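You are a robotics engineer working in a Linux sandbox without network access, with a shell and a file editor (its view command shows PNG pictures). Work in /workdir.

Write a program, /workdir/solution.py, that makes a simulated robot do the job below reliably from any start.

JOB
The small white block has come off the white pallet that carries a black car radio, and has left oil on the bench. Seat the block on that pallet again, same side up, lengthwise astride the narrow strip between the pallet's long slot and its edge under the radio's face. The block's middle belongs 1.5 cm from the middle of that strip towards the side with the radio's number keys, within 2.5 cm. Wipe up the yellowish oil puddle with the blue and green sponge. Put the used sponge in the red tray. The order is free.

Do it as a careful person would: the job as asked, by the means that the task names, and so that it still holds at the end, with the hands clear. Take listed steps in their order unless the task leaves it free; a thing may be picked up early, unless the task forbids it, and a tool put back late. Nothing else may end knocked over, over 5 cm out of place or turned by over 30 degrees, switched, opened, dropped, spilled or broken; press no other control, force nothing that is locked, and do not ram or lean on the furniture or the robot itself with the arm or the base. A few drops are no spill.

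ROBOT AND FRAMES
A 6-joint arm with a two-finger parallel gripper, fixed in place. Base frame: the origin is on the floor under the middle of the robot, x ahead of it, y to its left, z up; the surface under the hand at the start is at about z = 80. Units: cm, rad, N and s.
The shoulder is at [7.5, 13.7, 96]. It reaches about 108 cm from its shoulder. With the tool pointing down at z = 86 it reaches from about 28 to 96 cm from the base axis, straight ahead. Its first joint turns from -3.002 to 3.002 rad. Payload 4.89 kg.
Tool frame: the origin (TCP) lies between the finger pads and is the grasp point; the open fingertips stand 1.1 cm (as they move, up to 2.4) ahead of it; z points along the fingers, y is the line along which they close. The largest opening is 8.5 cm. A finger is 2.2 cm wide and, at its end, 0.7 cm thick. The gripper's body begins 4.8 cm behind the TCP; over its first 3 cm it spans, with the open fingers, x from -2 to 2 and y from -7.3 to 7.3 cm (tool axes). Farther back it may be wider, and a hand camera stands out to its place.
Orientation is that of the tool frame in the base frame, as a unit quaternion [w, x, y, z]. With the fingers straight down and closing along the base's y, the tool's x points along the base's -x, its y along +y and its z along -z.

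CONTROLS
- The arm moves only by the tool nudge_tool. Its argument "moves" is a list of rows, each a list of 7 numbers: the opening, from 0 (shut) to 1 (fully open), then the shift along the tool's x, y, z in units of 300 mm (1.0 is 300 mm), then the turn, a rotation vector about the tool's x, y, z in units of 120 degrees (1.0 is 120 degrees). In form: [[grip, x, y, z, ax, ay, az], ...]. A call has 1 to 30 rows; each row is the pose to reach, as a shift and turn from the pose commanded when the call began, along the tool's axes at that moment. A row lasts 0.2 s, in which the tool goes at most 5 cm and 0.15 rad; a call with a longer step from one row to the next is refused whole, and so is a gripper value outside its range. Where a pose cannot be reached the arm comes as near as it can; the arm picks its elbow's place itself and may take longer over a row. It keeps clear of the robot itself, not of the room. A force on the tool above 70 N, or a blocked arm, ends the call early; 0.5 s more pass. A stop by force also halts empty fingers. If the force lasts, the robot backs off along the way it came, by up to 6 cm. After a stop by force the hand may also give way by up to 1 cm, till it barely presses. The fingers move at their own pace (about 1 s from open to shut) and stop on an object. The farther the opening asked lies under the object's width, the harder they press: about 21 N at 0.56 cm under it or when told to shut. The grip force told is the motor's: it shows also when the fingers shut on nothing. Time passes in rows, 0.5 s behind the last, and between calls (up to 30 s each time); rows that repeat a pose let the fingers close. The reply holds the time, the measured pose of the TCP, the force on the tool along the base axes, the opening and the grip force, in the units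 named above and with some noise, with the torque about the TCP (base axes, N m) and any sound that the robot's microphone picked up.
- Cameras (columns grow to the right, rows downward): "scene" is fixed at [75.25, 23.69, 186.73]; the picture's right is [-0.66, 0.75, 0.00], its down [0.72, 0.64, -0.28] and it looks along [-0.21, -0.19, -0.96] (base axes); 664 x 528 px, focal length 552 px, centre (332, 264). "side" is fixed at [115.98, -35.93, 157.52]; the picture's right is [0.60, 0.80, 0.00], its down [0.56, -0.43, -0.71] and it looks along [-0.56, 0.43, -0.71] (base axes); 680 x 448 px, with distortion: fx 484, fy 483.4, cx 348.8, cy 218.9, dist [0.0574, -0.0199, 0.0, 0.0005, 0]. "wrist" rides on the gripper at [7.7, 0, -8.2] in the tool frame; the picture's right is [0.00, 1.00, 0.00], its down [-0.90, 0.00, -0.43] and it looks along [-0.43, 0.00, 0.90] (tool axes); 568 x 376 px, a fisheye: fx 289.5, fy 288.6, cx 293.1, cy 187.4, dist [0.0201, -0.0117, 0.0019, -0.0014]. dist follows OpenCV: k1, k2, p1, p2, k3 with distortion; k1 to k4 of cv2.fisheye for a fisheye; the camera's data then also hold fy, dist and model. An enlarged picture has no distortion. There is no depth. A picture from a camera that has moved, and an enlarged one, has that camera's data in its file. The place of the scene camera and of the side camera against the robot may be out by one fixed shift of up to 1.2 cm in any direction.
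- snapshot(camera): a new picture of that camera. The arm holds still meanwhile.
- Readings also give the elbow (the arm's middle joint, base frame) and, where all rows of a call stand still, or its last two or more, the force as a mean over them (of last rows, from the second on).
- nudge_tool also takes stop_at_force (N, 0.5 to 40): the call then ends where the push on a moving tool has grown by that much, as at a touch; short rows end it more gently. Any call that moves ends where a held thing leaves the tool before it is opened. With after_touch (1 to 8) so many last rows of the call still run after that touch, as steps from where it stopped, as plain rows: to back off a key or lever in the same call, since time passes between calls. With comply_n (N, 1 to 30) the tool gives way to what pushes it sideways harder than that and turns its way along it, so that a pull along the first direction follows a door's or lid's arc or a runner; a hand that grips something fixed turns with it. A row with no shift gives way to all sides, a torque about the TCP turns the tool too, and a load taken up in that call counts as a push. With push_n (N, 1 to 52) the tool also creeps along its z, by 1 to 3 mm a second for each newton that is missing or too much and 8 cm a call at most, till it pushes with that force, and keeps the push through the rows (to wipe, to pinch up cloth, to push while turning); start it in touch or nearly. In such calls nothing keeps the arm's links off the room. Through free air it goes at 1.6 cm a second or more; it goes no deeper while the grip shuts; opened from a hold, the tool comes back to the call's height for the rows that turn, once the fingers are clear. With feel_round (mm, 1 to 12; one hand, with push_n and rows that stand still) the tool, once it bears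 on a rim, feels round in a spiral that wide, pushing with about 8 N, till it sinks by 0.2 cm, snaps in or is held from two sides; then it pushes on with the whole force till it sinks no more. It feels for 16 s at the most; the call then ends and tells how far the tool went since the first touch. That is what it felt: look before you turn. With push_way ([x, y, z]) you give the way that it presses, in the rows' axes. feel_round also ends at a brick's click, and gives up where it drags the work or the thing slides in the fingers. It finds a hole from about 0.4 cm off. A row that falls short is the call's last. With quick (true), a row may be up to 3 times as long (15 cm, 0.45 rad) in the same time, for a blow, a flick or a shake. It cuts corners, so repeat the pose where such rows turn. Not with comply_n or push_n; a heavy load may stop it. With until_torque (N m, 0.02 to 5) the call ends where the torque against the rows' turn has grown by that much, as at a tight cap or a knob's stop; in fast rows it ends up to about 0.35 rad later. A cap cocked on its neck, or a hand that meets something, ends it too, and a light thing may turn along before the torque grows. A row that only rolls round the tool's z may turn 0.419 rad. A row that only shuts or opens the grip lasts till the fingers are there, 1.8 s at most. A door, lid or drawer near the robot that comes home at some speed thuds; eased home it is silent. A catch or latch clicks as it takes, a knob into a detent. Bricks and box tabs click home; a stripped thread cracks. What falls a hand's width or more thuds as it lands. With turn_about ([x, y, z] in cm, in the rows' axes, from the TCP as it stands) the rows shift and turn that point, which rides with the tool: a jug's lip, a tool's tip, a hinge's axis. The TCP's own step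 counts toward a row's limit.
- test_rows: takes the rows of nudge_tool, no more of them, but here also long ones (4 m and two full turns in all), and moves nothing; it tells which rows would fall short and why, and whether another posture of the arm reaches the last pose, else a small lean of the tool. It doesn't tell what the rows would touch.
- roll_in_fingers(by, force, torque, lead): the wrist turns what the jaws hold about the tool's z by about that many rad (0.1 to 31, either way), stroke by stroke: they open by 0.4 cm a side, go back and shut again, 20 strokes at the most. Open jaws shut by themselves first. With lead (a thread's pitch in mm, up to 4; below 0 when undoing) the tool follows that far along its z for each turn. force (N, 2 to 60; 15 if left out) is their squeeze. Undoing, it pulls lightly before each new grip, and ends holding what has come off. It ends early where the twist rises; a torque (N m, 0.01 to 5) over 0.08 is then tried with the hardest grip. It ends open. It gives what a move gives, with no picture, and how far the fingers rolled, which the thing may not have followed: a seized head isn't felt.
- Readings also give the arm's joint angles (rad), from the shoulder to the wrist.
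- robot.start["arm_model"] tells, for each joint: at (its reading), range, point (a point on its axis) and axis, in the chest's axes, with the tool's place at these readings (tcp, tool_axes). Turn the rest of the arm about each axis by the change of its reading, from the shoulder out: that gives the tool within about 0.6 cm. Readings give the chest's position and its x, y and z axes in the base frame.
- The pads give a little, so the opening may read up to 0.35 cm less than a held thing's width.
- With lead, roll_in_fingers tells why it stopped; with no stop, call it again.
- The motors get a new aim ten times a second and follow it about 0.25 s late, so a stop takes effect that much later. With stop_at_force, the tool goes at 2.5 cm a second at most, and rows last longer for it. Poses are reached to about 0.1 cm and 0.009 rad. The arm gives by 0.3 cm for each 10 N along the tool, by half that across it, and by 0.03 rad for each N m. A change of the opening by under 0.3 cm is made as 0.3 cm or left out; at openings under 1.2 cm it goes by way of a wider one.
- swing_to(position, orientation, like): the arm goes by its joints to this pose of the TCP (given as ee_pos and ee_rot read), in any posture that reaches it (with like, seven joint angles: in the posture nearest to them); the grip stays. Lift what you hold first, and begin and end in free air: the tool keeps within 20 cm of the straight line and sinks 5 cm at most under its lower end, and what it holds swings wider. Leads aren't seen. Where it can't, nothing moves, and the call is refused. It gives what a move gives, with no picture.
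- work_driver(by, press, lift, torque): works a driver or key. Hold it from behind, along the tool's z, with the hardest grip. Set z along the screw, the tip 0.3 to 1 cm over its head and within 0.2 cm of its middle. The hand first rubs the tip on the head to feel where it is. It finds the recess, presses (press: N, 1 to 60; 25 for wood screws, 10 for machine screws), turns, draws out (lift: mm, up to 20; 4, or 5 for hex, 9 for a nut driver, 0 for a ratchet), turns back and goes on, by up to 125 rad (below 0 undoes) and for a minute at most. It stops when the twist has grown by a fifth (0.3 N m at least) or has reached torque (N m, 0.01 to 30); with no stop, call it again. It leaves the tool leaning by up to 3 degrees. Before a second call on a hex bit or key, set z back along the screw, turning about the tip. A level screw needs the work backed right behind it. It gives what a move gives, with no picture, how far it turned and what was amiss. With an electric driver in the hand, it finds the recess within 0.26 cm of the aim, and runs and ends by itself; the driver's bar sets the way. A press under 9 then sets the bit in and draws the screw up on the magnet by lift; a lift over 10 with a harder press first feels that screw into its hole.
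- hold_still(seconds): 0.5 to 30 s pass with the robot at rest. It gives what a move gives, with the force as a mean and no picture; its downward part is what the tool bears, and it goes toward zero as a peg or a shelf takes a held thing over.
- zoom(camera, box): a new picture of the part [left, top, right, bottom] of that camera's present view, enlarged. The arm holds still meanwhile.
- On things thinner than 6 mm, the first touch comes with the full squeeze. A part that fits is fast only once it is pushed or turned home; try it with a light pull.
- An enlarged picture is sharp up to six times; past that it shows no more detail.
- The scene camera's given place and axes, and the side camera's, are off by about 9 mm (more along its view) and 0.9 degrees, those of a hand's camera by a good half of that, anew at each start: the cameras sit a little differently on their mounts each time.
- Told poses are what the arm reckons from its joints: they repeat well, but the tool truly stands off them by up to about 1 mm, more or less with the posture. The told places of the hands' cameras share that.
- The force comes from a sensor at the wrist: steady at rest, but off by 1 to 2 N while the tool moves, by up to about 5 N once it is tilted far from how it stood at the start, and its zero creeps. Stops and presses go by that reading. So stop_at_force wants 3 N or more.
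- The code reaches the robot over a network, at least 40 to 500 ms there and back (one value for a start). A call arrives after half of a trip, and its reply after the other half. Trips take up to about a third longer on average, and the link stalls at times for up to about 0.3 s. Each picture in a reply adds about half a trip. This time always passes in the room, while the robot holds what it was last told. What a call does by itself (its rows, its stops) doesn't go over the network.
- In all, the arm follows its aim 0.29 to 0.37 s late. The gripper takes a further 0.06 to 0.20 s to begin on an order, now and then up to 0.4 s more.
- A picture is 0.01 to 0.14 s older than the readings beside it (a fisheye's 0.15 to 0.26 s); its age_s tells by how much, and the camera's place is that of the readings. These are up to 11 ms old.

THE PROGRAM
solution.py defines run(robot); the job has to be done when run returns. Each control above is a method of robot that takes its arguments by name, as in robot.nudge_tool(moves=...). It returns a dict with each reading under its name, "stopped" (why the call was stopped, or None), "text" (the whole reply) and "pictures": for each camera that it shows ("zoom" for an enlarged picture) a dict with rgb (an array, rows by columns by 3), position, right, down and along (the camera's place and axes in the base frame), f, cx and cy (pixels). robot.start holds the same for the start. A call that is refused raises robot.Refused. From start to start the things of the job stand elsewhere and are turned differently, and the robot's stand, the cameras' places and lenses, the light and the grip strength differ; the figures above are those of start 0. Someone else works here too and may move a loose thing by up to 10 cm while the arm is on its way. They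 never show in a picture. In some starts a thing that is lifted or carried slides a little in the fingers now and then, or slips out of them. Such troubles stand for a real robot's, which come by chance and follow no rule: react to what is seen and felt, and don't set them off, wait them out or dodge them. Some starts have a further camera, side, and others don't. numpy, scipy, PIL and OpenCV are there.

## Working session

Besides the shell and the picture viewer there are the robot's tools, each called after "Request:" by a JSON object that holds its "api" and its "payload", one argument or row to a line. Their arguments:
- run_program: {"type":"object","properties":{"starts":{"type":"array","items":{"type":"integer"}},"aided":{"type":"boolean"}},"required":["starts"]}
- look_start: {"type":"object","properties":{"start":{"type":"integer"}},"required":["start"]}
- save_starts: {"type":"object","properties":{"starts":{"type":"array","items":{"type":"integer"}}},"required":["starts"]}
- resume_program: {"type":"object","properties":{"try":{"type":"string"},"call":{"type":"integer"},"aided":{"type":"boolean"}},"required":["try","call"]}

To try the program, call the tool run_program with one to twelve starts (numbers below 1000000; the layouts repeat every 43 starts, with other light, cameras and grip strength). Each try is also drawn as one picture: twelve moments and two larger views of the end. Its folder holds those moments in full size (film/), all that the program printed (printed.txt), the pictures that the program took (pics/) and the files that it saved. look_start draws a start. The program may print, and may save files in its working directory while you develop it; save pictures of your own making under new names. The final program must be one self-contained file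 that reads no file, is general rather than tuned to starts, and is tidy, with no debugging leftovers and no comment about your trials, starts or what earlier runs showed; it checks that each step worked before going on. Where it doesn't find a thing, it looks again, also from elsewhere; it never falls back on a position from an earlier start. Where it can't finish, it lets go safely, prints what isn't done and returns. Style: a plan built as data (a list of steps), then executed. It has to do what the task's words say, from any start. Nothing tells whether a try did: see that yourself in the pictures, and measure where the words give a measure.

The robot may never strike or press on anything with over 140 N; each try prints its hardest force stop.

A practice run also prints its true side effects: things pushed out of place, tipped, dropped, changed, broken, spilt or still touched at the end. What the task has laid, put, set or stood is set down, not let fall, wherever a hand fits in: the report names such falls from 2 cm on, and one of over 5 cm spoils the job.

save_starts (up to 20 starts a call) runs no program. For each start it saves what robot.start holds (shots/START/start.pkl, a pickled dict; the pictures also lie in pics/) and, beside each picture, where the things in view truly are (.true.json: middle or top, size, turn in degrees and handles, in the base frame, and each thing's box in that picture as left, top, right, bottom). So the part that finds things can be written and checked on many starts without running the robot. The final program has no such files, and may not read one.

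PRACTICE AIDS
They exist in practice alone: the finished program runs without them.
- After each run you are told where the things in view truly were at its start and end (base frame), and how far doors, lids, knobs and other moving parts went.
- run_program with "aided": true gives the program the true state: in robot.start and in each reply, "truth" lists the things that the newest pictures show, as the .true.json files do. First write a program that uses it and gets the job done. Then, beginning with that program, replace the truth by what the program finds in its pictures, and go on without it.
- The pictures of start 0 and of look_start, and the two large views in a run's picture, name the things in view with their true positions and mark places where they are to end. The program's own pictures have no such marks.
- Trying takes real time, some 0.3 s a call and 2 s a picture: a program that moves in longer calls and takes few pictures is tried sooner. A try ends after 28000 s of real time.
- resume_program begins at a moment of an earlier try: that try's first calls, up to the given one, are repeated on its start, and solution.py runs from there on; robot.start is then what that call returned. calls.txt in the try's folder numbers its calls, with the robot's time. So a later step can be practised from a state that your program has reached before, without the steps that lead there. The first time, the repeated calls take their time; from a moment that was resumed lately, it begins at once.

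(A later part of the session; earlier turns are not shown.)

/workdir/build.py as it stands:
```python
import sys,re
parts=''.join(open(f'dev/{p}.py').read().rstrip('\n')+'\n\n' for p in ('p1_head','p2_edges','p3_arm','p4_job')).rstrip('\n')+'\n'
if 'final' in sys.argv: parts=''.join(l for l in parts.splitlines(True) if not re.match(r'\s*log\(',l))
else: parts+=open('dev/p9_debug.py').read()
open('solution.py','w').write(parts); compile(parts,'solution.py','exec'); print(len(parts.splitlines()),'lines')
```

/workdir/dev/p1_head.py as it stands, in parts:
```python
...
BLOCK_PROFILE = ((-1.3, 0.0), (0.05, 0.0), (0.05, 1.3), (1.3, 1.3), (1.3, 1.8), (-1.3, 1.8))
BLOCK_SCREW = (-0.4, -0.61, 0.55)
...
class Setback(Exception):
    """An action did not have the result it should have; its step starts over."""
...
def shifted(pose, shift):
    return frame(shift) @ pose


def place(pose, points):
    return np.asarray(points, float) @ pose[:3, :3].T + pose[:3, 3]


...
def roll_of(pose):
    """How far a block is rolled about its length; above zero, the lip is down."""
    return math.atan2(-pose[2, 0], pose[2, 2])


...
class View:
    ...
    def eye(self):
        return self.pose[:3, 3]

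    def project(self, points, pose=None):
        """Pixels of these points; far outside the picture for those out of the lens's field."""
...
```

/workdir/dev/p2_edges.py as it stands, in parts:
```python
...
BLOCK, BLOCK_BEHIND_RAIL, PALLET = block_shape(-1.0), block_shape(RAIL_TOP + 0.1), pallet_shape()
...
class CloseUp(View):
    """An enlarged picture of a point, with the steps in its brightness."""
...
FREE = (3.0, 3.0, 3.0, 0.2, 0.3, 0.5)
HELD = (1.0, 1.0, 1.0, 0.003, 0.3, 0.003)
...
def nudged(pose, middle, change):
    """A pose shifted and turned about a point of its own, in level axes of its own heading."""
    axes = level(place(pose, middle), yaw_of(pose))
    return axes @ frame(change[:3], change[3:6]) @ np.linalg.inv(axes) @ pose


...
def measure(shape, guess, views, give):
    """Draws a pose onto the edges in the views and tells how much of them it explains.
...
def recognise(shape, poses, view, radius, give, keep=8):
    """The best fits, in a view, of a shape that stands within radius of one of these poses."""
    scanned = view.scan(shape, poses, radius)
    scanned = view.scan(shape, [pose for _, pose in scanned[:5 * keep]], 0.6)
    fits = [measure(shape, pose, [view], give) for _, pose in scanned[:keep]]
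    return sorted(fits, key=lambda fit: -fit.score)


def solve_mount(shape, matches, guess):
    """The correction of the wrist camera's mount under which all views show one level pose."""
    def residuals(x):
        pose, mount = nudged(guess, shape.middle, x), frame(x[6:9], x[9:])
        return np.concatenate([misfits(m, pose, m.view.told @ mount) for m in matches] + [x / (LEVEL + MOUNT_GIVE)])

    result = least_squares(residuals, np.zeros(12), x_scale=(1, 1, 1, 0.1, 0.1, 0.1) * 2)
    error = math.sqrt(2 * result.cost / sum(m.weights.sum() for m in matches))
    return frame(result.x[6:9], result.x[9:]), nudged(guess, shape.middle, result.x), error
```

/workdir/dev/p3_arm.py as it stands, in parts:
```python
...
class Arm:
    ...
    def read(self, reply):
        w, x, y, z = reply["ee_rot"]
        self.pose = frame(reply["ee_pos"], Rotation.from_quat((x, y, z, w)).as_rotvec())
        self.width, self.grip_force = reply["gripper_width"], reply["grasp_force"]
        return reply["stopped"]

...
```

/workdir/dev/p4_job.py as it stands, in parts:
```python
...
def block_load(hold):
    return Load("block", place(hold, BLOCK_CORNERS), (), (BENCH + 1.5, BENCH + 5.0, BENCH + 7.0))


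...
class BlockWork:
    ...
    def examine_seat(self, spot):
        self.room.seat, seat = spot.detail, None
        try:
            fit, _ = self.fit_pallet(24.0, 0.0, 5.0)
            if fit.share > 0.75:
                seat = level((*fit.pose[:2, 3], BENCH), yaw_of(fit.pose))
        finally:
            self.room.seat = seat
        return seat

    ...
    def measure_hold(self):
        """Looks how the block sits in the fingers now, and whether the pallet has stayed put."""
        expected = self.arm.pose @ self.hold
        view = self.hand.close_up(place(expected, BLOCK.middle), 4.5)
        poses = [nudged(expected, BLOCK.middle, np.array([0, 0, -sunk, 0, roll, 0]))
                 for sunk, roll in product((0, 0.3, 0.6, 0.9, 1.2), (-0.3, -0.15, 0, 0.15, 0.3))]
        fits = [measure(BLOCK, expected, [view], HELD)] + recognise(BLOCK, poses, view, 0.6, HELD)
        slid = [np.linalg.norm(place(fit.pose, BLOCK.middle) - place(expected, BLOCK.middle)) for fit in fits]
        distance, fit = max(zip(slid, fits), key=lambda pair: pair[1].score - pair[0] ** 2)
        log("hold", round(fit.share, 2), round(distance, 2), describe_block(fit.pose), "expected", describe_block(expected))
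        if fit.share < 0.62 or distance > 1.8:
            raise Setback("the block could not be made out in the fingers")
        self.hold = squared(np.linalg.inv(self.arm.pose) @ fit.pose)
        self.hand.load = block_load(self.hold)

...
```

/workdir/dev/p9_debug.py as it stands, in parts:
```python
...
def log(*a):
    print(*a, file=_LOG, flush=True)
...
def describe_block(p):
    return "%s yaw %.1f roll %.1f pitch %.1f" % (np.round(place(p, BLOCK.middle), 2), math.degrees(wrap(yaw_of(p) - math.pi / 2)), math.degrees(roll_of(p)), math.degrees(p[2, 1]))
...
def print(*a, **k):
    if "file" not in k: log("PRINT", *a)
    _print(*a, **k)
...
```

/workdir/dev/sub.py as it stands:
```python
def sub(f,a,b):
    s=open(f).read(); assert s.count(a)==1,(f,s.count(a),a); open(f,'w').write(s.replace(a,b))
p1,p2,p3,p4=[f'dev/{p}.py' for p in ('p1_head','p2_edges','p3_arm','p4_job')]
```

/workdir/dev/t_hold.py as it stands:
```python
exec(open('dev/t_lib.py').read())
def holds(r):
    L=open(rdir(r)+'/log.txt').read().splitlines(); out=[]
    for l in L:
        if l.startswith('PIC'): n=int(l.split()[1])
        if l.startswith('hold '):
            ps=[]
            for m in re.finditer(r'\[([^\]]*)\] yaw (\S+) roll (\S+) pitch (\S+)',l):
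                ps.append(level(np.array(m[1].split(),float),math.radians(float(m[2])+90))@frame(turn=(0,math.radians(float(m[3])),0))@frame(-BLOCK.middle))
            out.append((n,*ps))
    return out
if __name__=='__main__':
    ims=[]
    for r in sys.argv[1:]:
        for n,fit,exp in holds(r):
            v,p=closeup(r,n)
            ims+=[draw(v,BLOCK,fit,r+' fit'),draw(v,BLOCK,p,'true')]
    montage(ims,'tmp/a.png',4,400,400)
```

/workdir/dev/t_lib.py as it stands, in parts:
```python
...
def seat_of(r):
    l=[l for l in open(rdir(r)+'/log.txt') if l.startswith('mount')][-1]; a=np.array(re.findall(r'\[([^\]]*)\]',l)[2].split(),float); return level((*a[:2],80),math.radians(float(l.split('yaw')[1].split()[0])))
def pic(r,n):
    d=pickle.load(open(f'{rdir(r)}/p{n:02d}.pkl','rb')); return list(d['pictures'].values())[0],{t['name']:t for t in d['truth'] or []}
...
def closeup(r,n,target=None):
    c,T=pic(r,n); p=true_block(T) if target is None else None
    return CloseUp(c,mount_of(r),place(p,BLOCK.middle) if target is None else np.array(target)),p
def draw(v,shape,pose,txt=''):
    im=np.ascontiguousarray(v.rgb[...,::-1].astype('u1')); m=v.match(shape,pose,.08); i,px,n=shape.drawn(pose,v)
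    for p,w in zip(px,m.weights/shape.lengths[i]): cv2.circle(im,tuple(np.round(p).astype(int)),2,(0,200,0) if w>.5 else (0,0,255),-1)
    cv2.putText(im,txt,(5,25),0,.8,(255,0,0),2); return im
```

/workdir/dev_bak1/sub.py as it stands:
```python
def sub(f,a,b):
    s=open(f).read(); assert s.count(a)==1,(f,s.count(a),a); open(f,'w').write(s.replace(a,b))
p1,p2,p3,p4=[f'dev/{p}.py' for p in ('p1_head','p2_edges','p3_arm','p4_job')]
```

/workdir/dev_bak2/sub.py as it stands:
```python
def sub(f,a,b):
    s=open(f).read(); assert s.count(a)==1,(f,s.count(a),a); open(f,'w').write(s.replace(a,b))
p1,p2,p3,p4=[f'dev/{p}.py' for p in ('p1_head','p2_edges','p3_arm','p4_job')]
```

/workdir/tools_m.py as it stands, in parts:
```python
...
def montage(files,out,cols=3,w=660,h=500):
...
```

View /workdir/tmp/a.png

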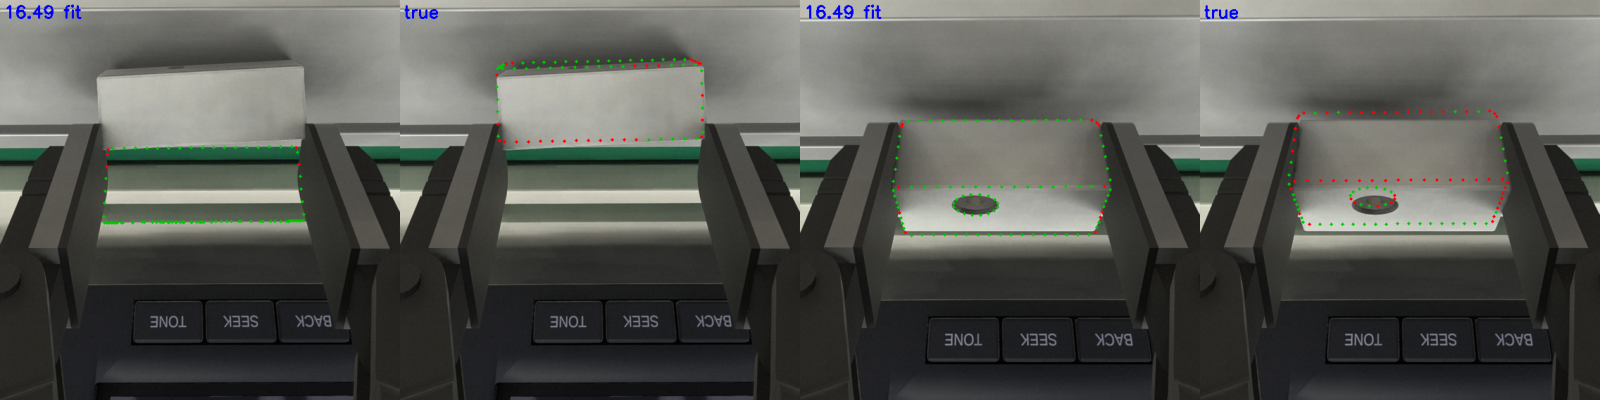

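```bash
cd /workdir && cat > dev/t_hold2.py <<'EOF'
exec(open('dev/t_hold.py').read().split("if __name__")[0])
def bright(v,pts):
    px=v.project(pts); return map_coordinates(v.rgb.mean(axis=2),px.T[::-1],order=1)
x,y,rad=BLOCK_SCREW
def contrast(v,pose):
    b=bright(v,place(pose,[(x,y+d,1.8) for d in (-1.1,1.1,-.35,.35)]))
    return b[2:].max()/b[:2].min()
for R in sys.argv[1:]:
  for d in sorted(glob.glob(f'runs/{int(R):03d}_start*')):
    r=R+'.'+d.split('start')[1]
    for n,fit,exp in holds(r):
        v,p=closeup(r,n)
        poses = [nudged(exp, BLOCK.middle, np.array([0, 0, -sunk, 0, roll, 0])) for sunk, roll in product((0, 0.3, 0.6, 0.9, 1.2), (-0.3, -0.15, 0, 0.15, 0.3))]
        fits = [measure(BLOCK, exp, [v], HELD)] + recognise(BLOCK, poses, v, 0.6, HELD)
        seen=[]; o=[]
        for f in sorted(fits,key=lambda f:-f.score):
            k=(round(math.degrees(roll_of(f.pose))/5),round(np.linalg.norm(place(f.pose,BLOCK.middle)-place(exp,BLOCK.middle))*2))
            if k in seen: continue
            seen.append(k); o.append('%.1f/%.2f r%.0f d%.1f c%.2f'%(f.score,f.share,math.degrees(roll_of(f.pose)),np.linalg.norm(place(f.pose,BLOCK.middle)-place(exp,BLOCK.middle)),contrast(v,f.pose)))
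        print(r,' | '.join(o[:4]))
EOF
python3 dev/t_hold2.py 14 15 16
```

```text
14.10 9.8/0.85 r-0 d0.1 c0.48 | 9.7/0.85 r22 d4.6 c1.05 | 4.1/0.65 r5 d0.3 c0.49 | 3.9/0.64 r-7 d0.2 c0.49
14.3 9.8/0.85 r-1 d0.2 c0.51 | 5.4/0.69 r5 d0.3 c0.50 | 2.2/0.58 r-18 d0.3 c0.52
14.6 10.2/0.87 r-1 d0.1 c0.48 | 6.1/0.72 r-7 d0.2 c0.48 | 5.6/0.70 r-12 d0.2 c0.50 | 0.4/0.51 r14 d0.3 c0.49
14.7 9.8/0.85 r-1 d0.1 c0.49 | 7.6/0.78 r17 d3.7 c1.00 | 4.9/0.68 r-10 d0.2 c0.39 | 4.0/0.65 r-9 d0.3 c0.38
14.8 9.7/0.85 r-1 d0.1 c0.47 | 5.5/0.69 r-13 d0.1 c0.47 | 5.1/0.69 r-7 d0.3 c0.47 | 4.0/0.65 r4 d0.3 c0.48
14.9 10.4/0.87 r-1 d0.0 c0.48 | 9.2/0.83 r-4 d0.1 c0.48 | 6.0/0.71 r20 d1.2 c1.10 | 4.0/0.64 r3 d0.6 c0.48
15.11 11.1/0.90 r-1 d0.2 c0.49 | 7.4/0.77 r21 d1.0 c1.10 | 7.2/0.76 r-7 d0.2 c0.52 | 5.7/0.71 r5 d0.3 c0.52
15.12 10.1/0.86 r-1 d0.2 c0.47 | 9.8/0.85 r-4 d0.2 c0.48
15.13 10.3/0.87 r-1 d0.1 c0.49 | 5.5/0.70 r-8 d0.2 c0.48 | 5.2/0.69 r4 d0.3 c0.50
15.13 10.3/0.87 r-1 d0.1 c0.49 | 5.7/0.70 r-8 d0.2 c0.51 | -0.1/0.50 r17 d0.9 c1.13
15.13 9.6/0.84 r-0 d0.1 c0.49 | 5.5/0.70 r4 d0.6 c0.53 | 2.6/0.59 r-20 d0.8 c0.53
15.13 10.5/0.88 r-1 d0.0 c0.50 | 6.1/0.72 r5 d0.2 c0.52 | 2.4/0.59 r-21 d0.7 c0.54
15.14 10.3/0.87 r-0 d0.3 c0.48 | 4.3/0.66 r5 d0.4 c0.50 | 2.7/0.60 r-20 d0.4 c0.52
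15.15 9.9/0.86 r-5 d0.2 c0.52 | 4.7/0.67 r-10 d0.2 c0.55
15.16 11.1/0.90 r-1 d0.2 c0.47 | 6.1/0.72 r5 d0.2 c0.49 | 5.9/0.71 r-6 d0.3 c0.47 | 3.4/0.62 r4 d0.8 c0.53
15.17 10.1/0.86 r-1 d0.1 c0.49 | 5.0/0.68 r5 d0.3 c0.51 | 4.0/0.64 r-17 d0.2 c0.54 | 3.5/0.63 r-9 d0.2 c0.42
15.18 9.8/0.86 r-0 d0.1 c0.48 | 5.3/0.69 r-7 d0.3 c0.45 | 4.2/0.65 r-15 d0.1 c0.49 | -0.4/0.48 r14 d0.4 c1.17
15.19 9.8/0.85 r-1 d0.1 c0.47 | 4.9/0.67 r5 d0.2 c0.48 | 4.2/0.65 r-10 d0.3 c0.38 | 2.8/0.60 r-18 d0.3 c0.51
16.43 9.8/0.85 r-2 d0.1 c0.51 | 6.5/0.73 r5 d0.3 c0.56
16.44 9.6/0.85 r-0 d0.2 c0.48 | 5.3/0.69 r19 d1.1 c1.03 | 2.7/0.60 r4 d0.7 c0.48
16.45 9.6/0.85 r-0 d0.1 c0.49 | 4.9/0.68 r5 d0.3 c0.49 | 1.3/0.55 r-22 d0.5 c0.52
16.46 11.7/0.92 r-1 d0.3 c0.48 | 11.5/0.91 r23 d2.2 c1.09
16.47 9.1/0.83 r-1 d0.2 c0.50 | 6.1/0.72 r5 d0.3 c0.51 | 3.4/0.62 r-13 d0.4 c0.37 | 1.1/0.54 r13 d2.0 c1.09
16.48 9.9/0.86 r-0 d0.3 c0.49 | 5.7/0.70 r5 d0.4 c0.52 | 3.4/0.62 r-10 d0.4 c0.38 | 2.9/0.60 r-18 d0.2 c0.57
16.49 11.8/0.93 r20 d1.2 c1.16 | 4.4/0.66 r5 d3.1 c1.07 | 3.6/0.63 r8 d2.3 c1.07 | 2.6/0.59 r-5 d1.9 c1.05
16.49 9.7/0.85 r-3 d0.2 c0.48 | 9.7/0.85 r-1 d0.2 c0.48 | 8.5/0.80 r25 d1.9 c1.19 | 5.1/0.68 r18 d1.1 c1.07
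16.50 10.0/0.86 r-1 d0.2 c0.50 | 9.1/0.82 r-4 d0.2 c0.49 | 1.9/0.57 r-10 d0.3 c0.44
16.51 9.5/0.84 r-1 d0.1 c0.50 | 1.7/0.56 r-20 d0.4 c0.53
16.52 9.8/0.85 r-1 d0.2 c0.47 | 6.3/0.73 r5 d0.3 c0.49
```

```bash
cd /workdir && python3 - <<'EOF'
exec(open('dev/sub.py').read())
sub(p4,'''        """Looks how the block sits in the fingers now, and whether the pallet has stayed put."""
''','''        """Looks how the block sits in the fingers now."""
''')
sub(p4,'''        slid = [np.linalg.norm(place(fit.pose, BLOCK.middle) - place(expected, BLOCK.middle)) for fit in fits]
        distance, fit = max(zip(slid, fits), key=lambda pair: pair[1].score - pair[0] ** 2)
        log("hold", round(fit.share, 2), round(distance, 2), describe_block(fit.pose), "expected", describe_block(expected))
        if fit.share < 0.62 or distance > 1.8:
            raise Setback("the block could not be made out in the fingers")
''','''        fit = max((fit for fit in fits if screw_shows(fit.pose, view)), key=lambda fit: fit.score, default=None)
        log("hold", *((round(fit.share, 2), round(np.linalg.norm(place(fit.pose, BLOCK.middle) - place(expected, BLOCK.middle)), 2), describe_block(fit.pose), "expected", describe_block(expected)) if fit else ("none", "-")))
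        if fit is None or fit.share < 0.62:
            self.hand.load = block_load(shifted(self.hold, (0.0, 0.0, 1.5)))
            raise Setback("the block has slid too far in the fingers")
''')
sub(p2,'''def solve_mount(''','''def screw_shows(block, view):
    """Whether the screw shows dark on the top of a block at this pose."""
    x, y, radius = BLOCK_SCREW
    points = place(block, [(x, y + k * radius, BLOCK_PROFILE[-1][1]) for k in (-0.6, 0.6, -2, 2)])
    light = map_coordinates(view.rgb.mean(axis=2), view.project(points).T[::-1], order=1)
    return light[:2].max() < 0.85 * light[2:].min()


def solve_mount(''')
EOF
python3 build.py; grep -h "^pallet" runs/016_start48/log.txt runs/009_start5/log.txt
cat > dev/t_pal.py <<'EOF'
exec(open('dev/t_lib.py').read())
ims=[]
for r in sys.argv[1:]:
    seat=seat_of(r)
    for n in (1,2,3,4):
        c,T=pic(r,n); v=CloseUp(c,np.eye(4),place(seat,PALLET.middle))
        f=recognise(PALLET,[seat],v,2,FREE,3)[0]
        ims.append(draw(v,PALLET,f.pose,'%s %.2f'%(r,f.share)))
montage(ims,'tmp/a.png',4,450,450)
EOF
python3 dev/t_pal.py 16.48
```

```text
1582 lines
pallet 0.76 [ 70.57 -52.52  79.93] yaw 1.6
pallet 0.96 [ 70.74 -52.82  79.93] yaw -0.9
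pallet 0.96 [ 70.73 -52.54  79.83] yaw -0.1
pallet 0.96 [ 70.93 -52.23  79.88] yaw 0.3
pallet 0.79 [ 71.14 -52.36  79.97] yaw -0.6
pallet 0.96 [ 71.17 -52.46  79.84] yaw 0.2
pallet 0.95 [ 71.18 -52.4   79.8 ] yaw 0.1
pallet 0.96 [ 71.29 -52.32  79.86] yaw 0.1
```

View /workdir/tmp/a.png

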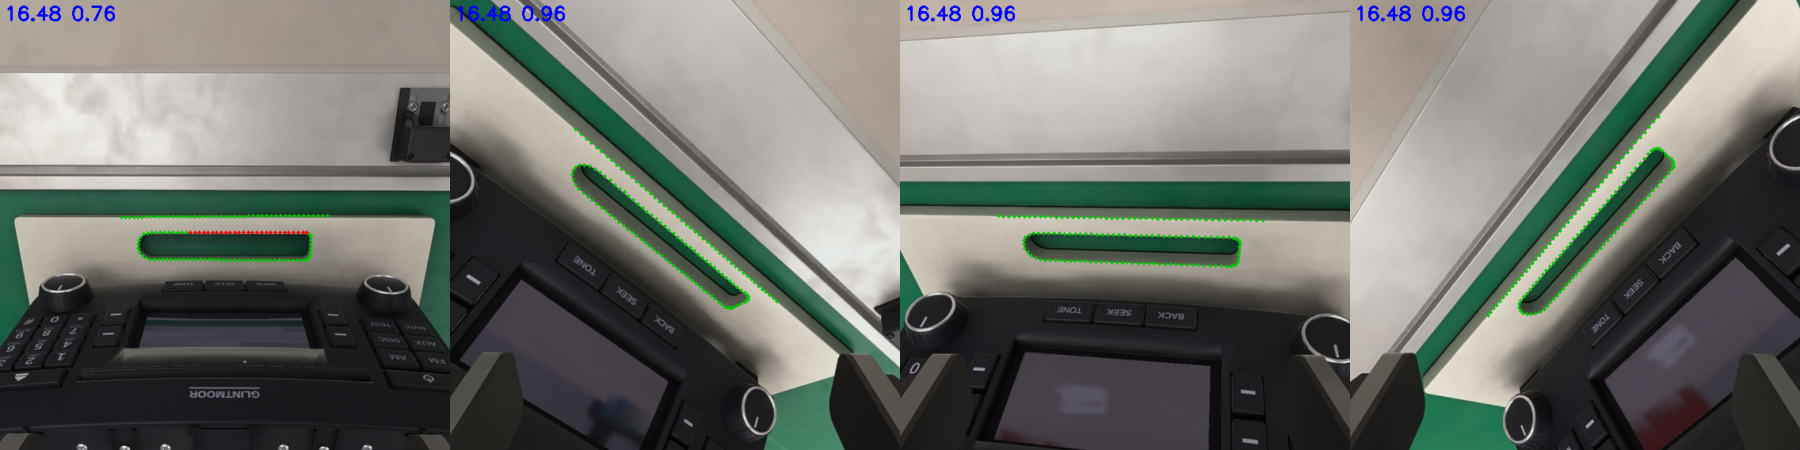

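```bash
cd /workdir && python3 - <<'EOF'
exec(open('dev/sub.py').read())
sub(p4,"            if fit.share > 0.75:\n                seat =","            if fit.share > 0.6:\n                seat =")
EOF
python3 build.py
```

```text
1582 lines
```

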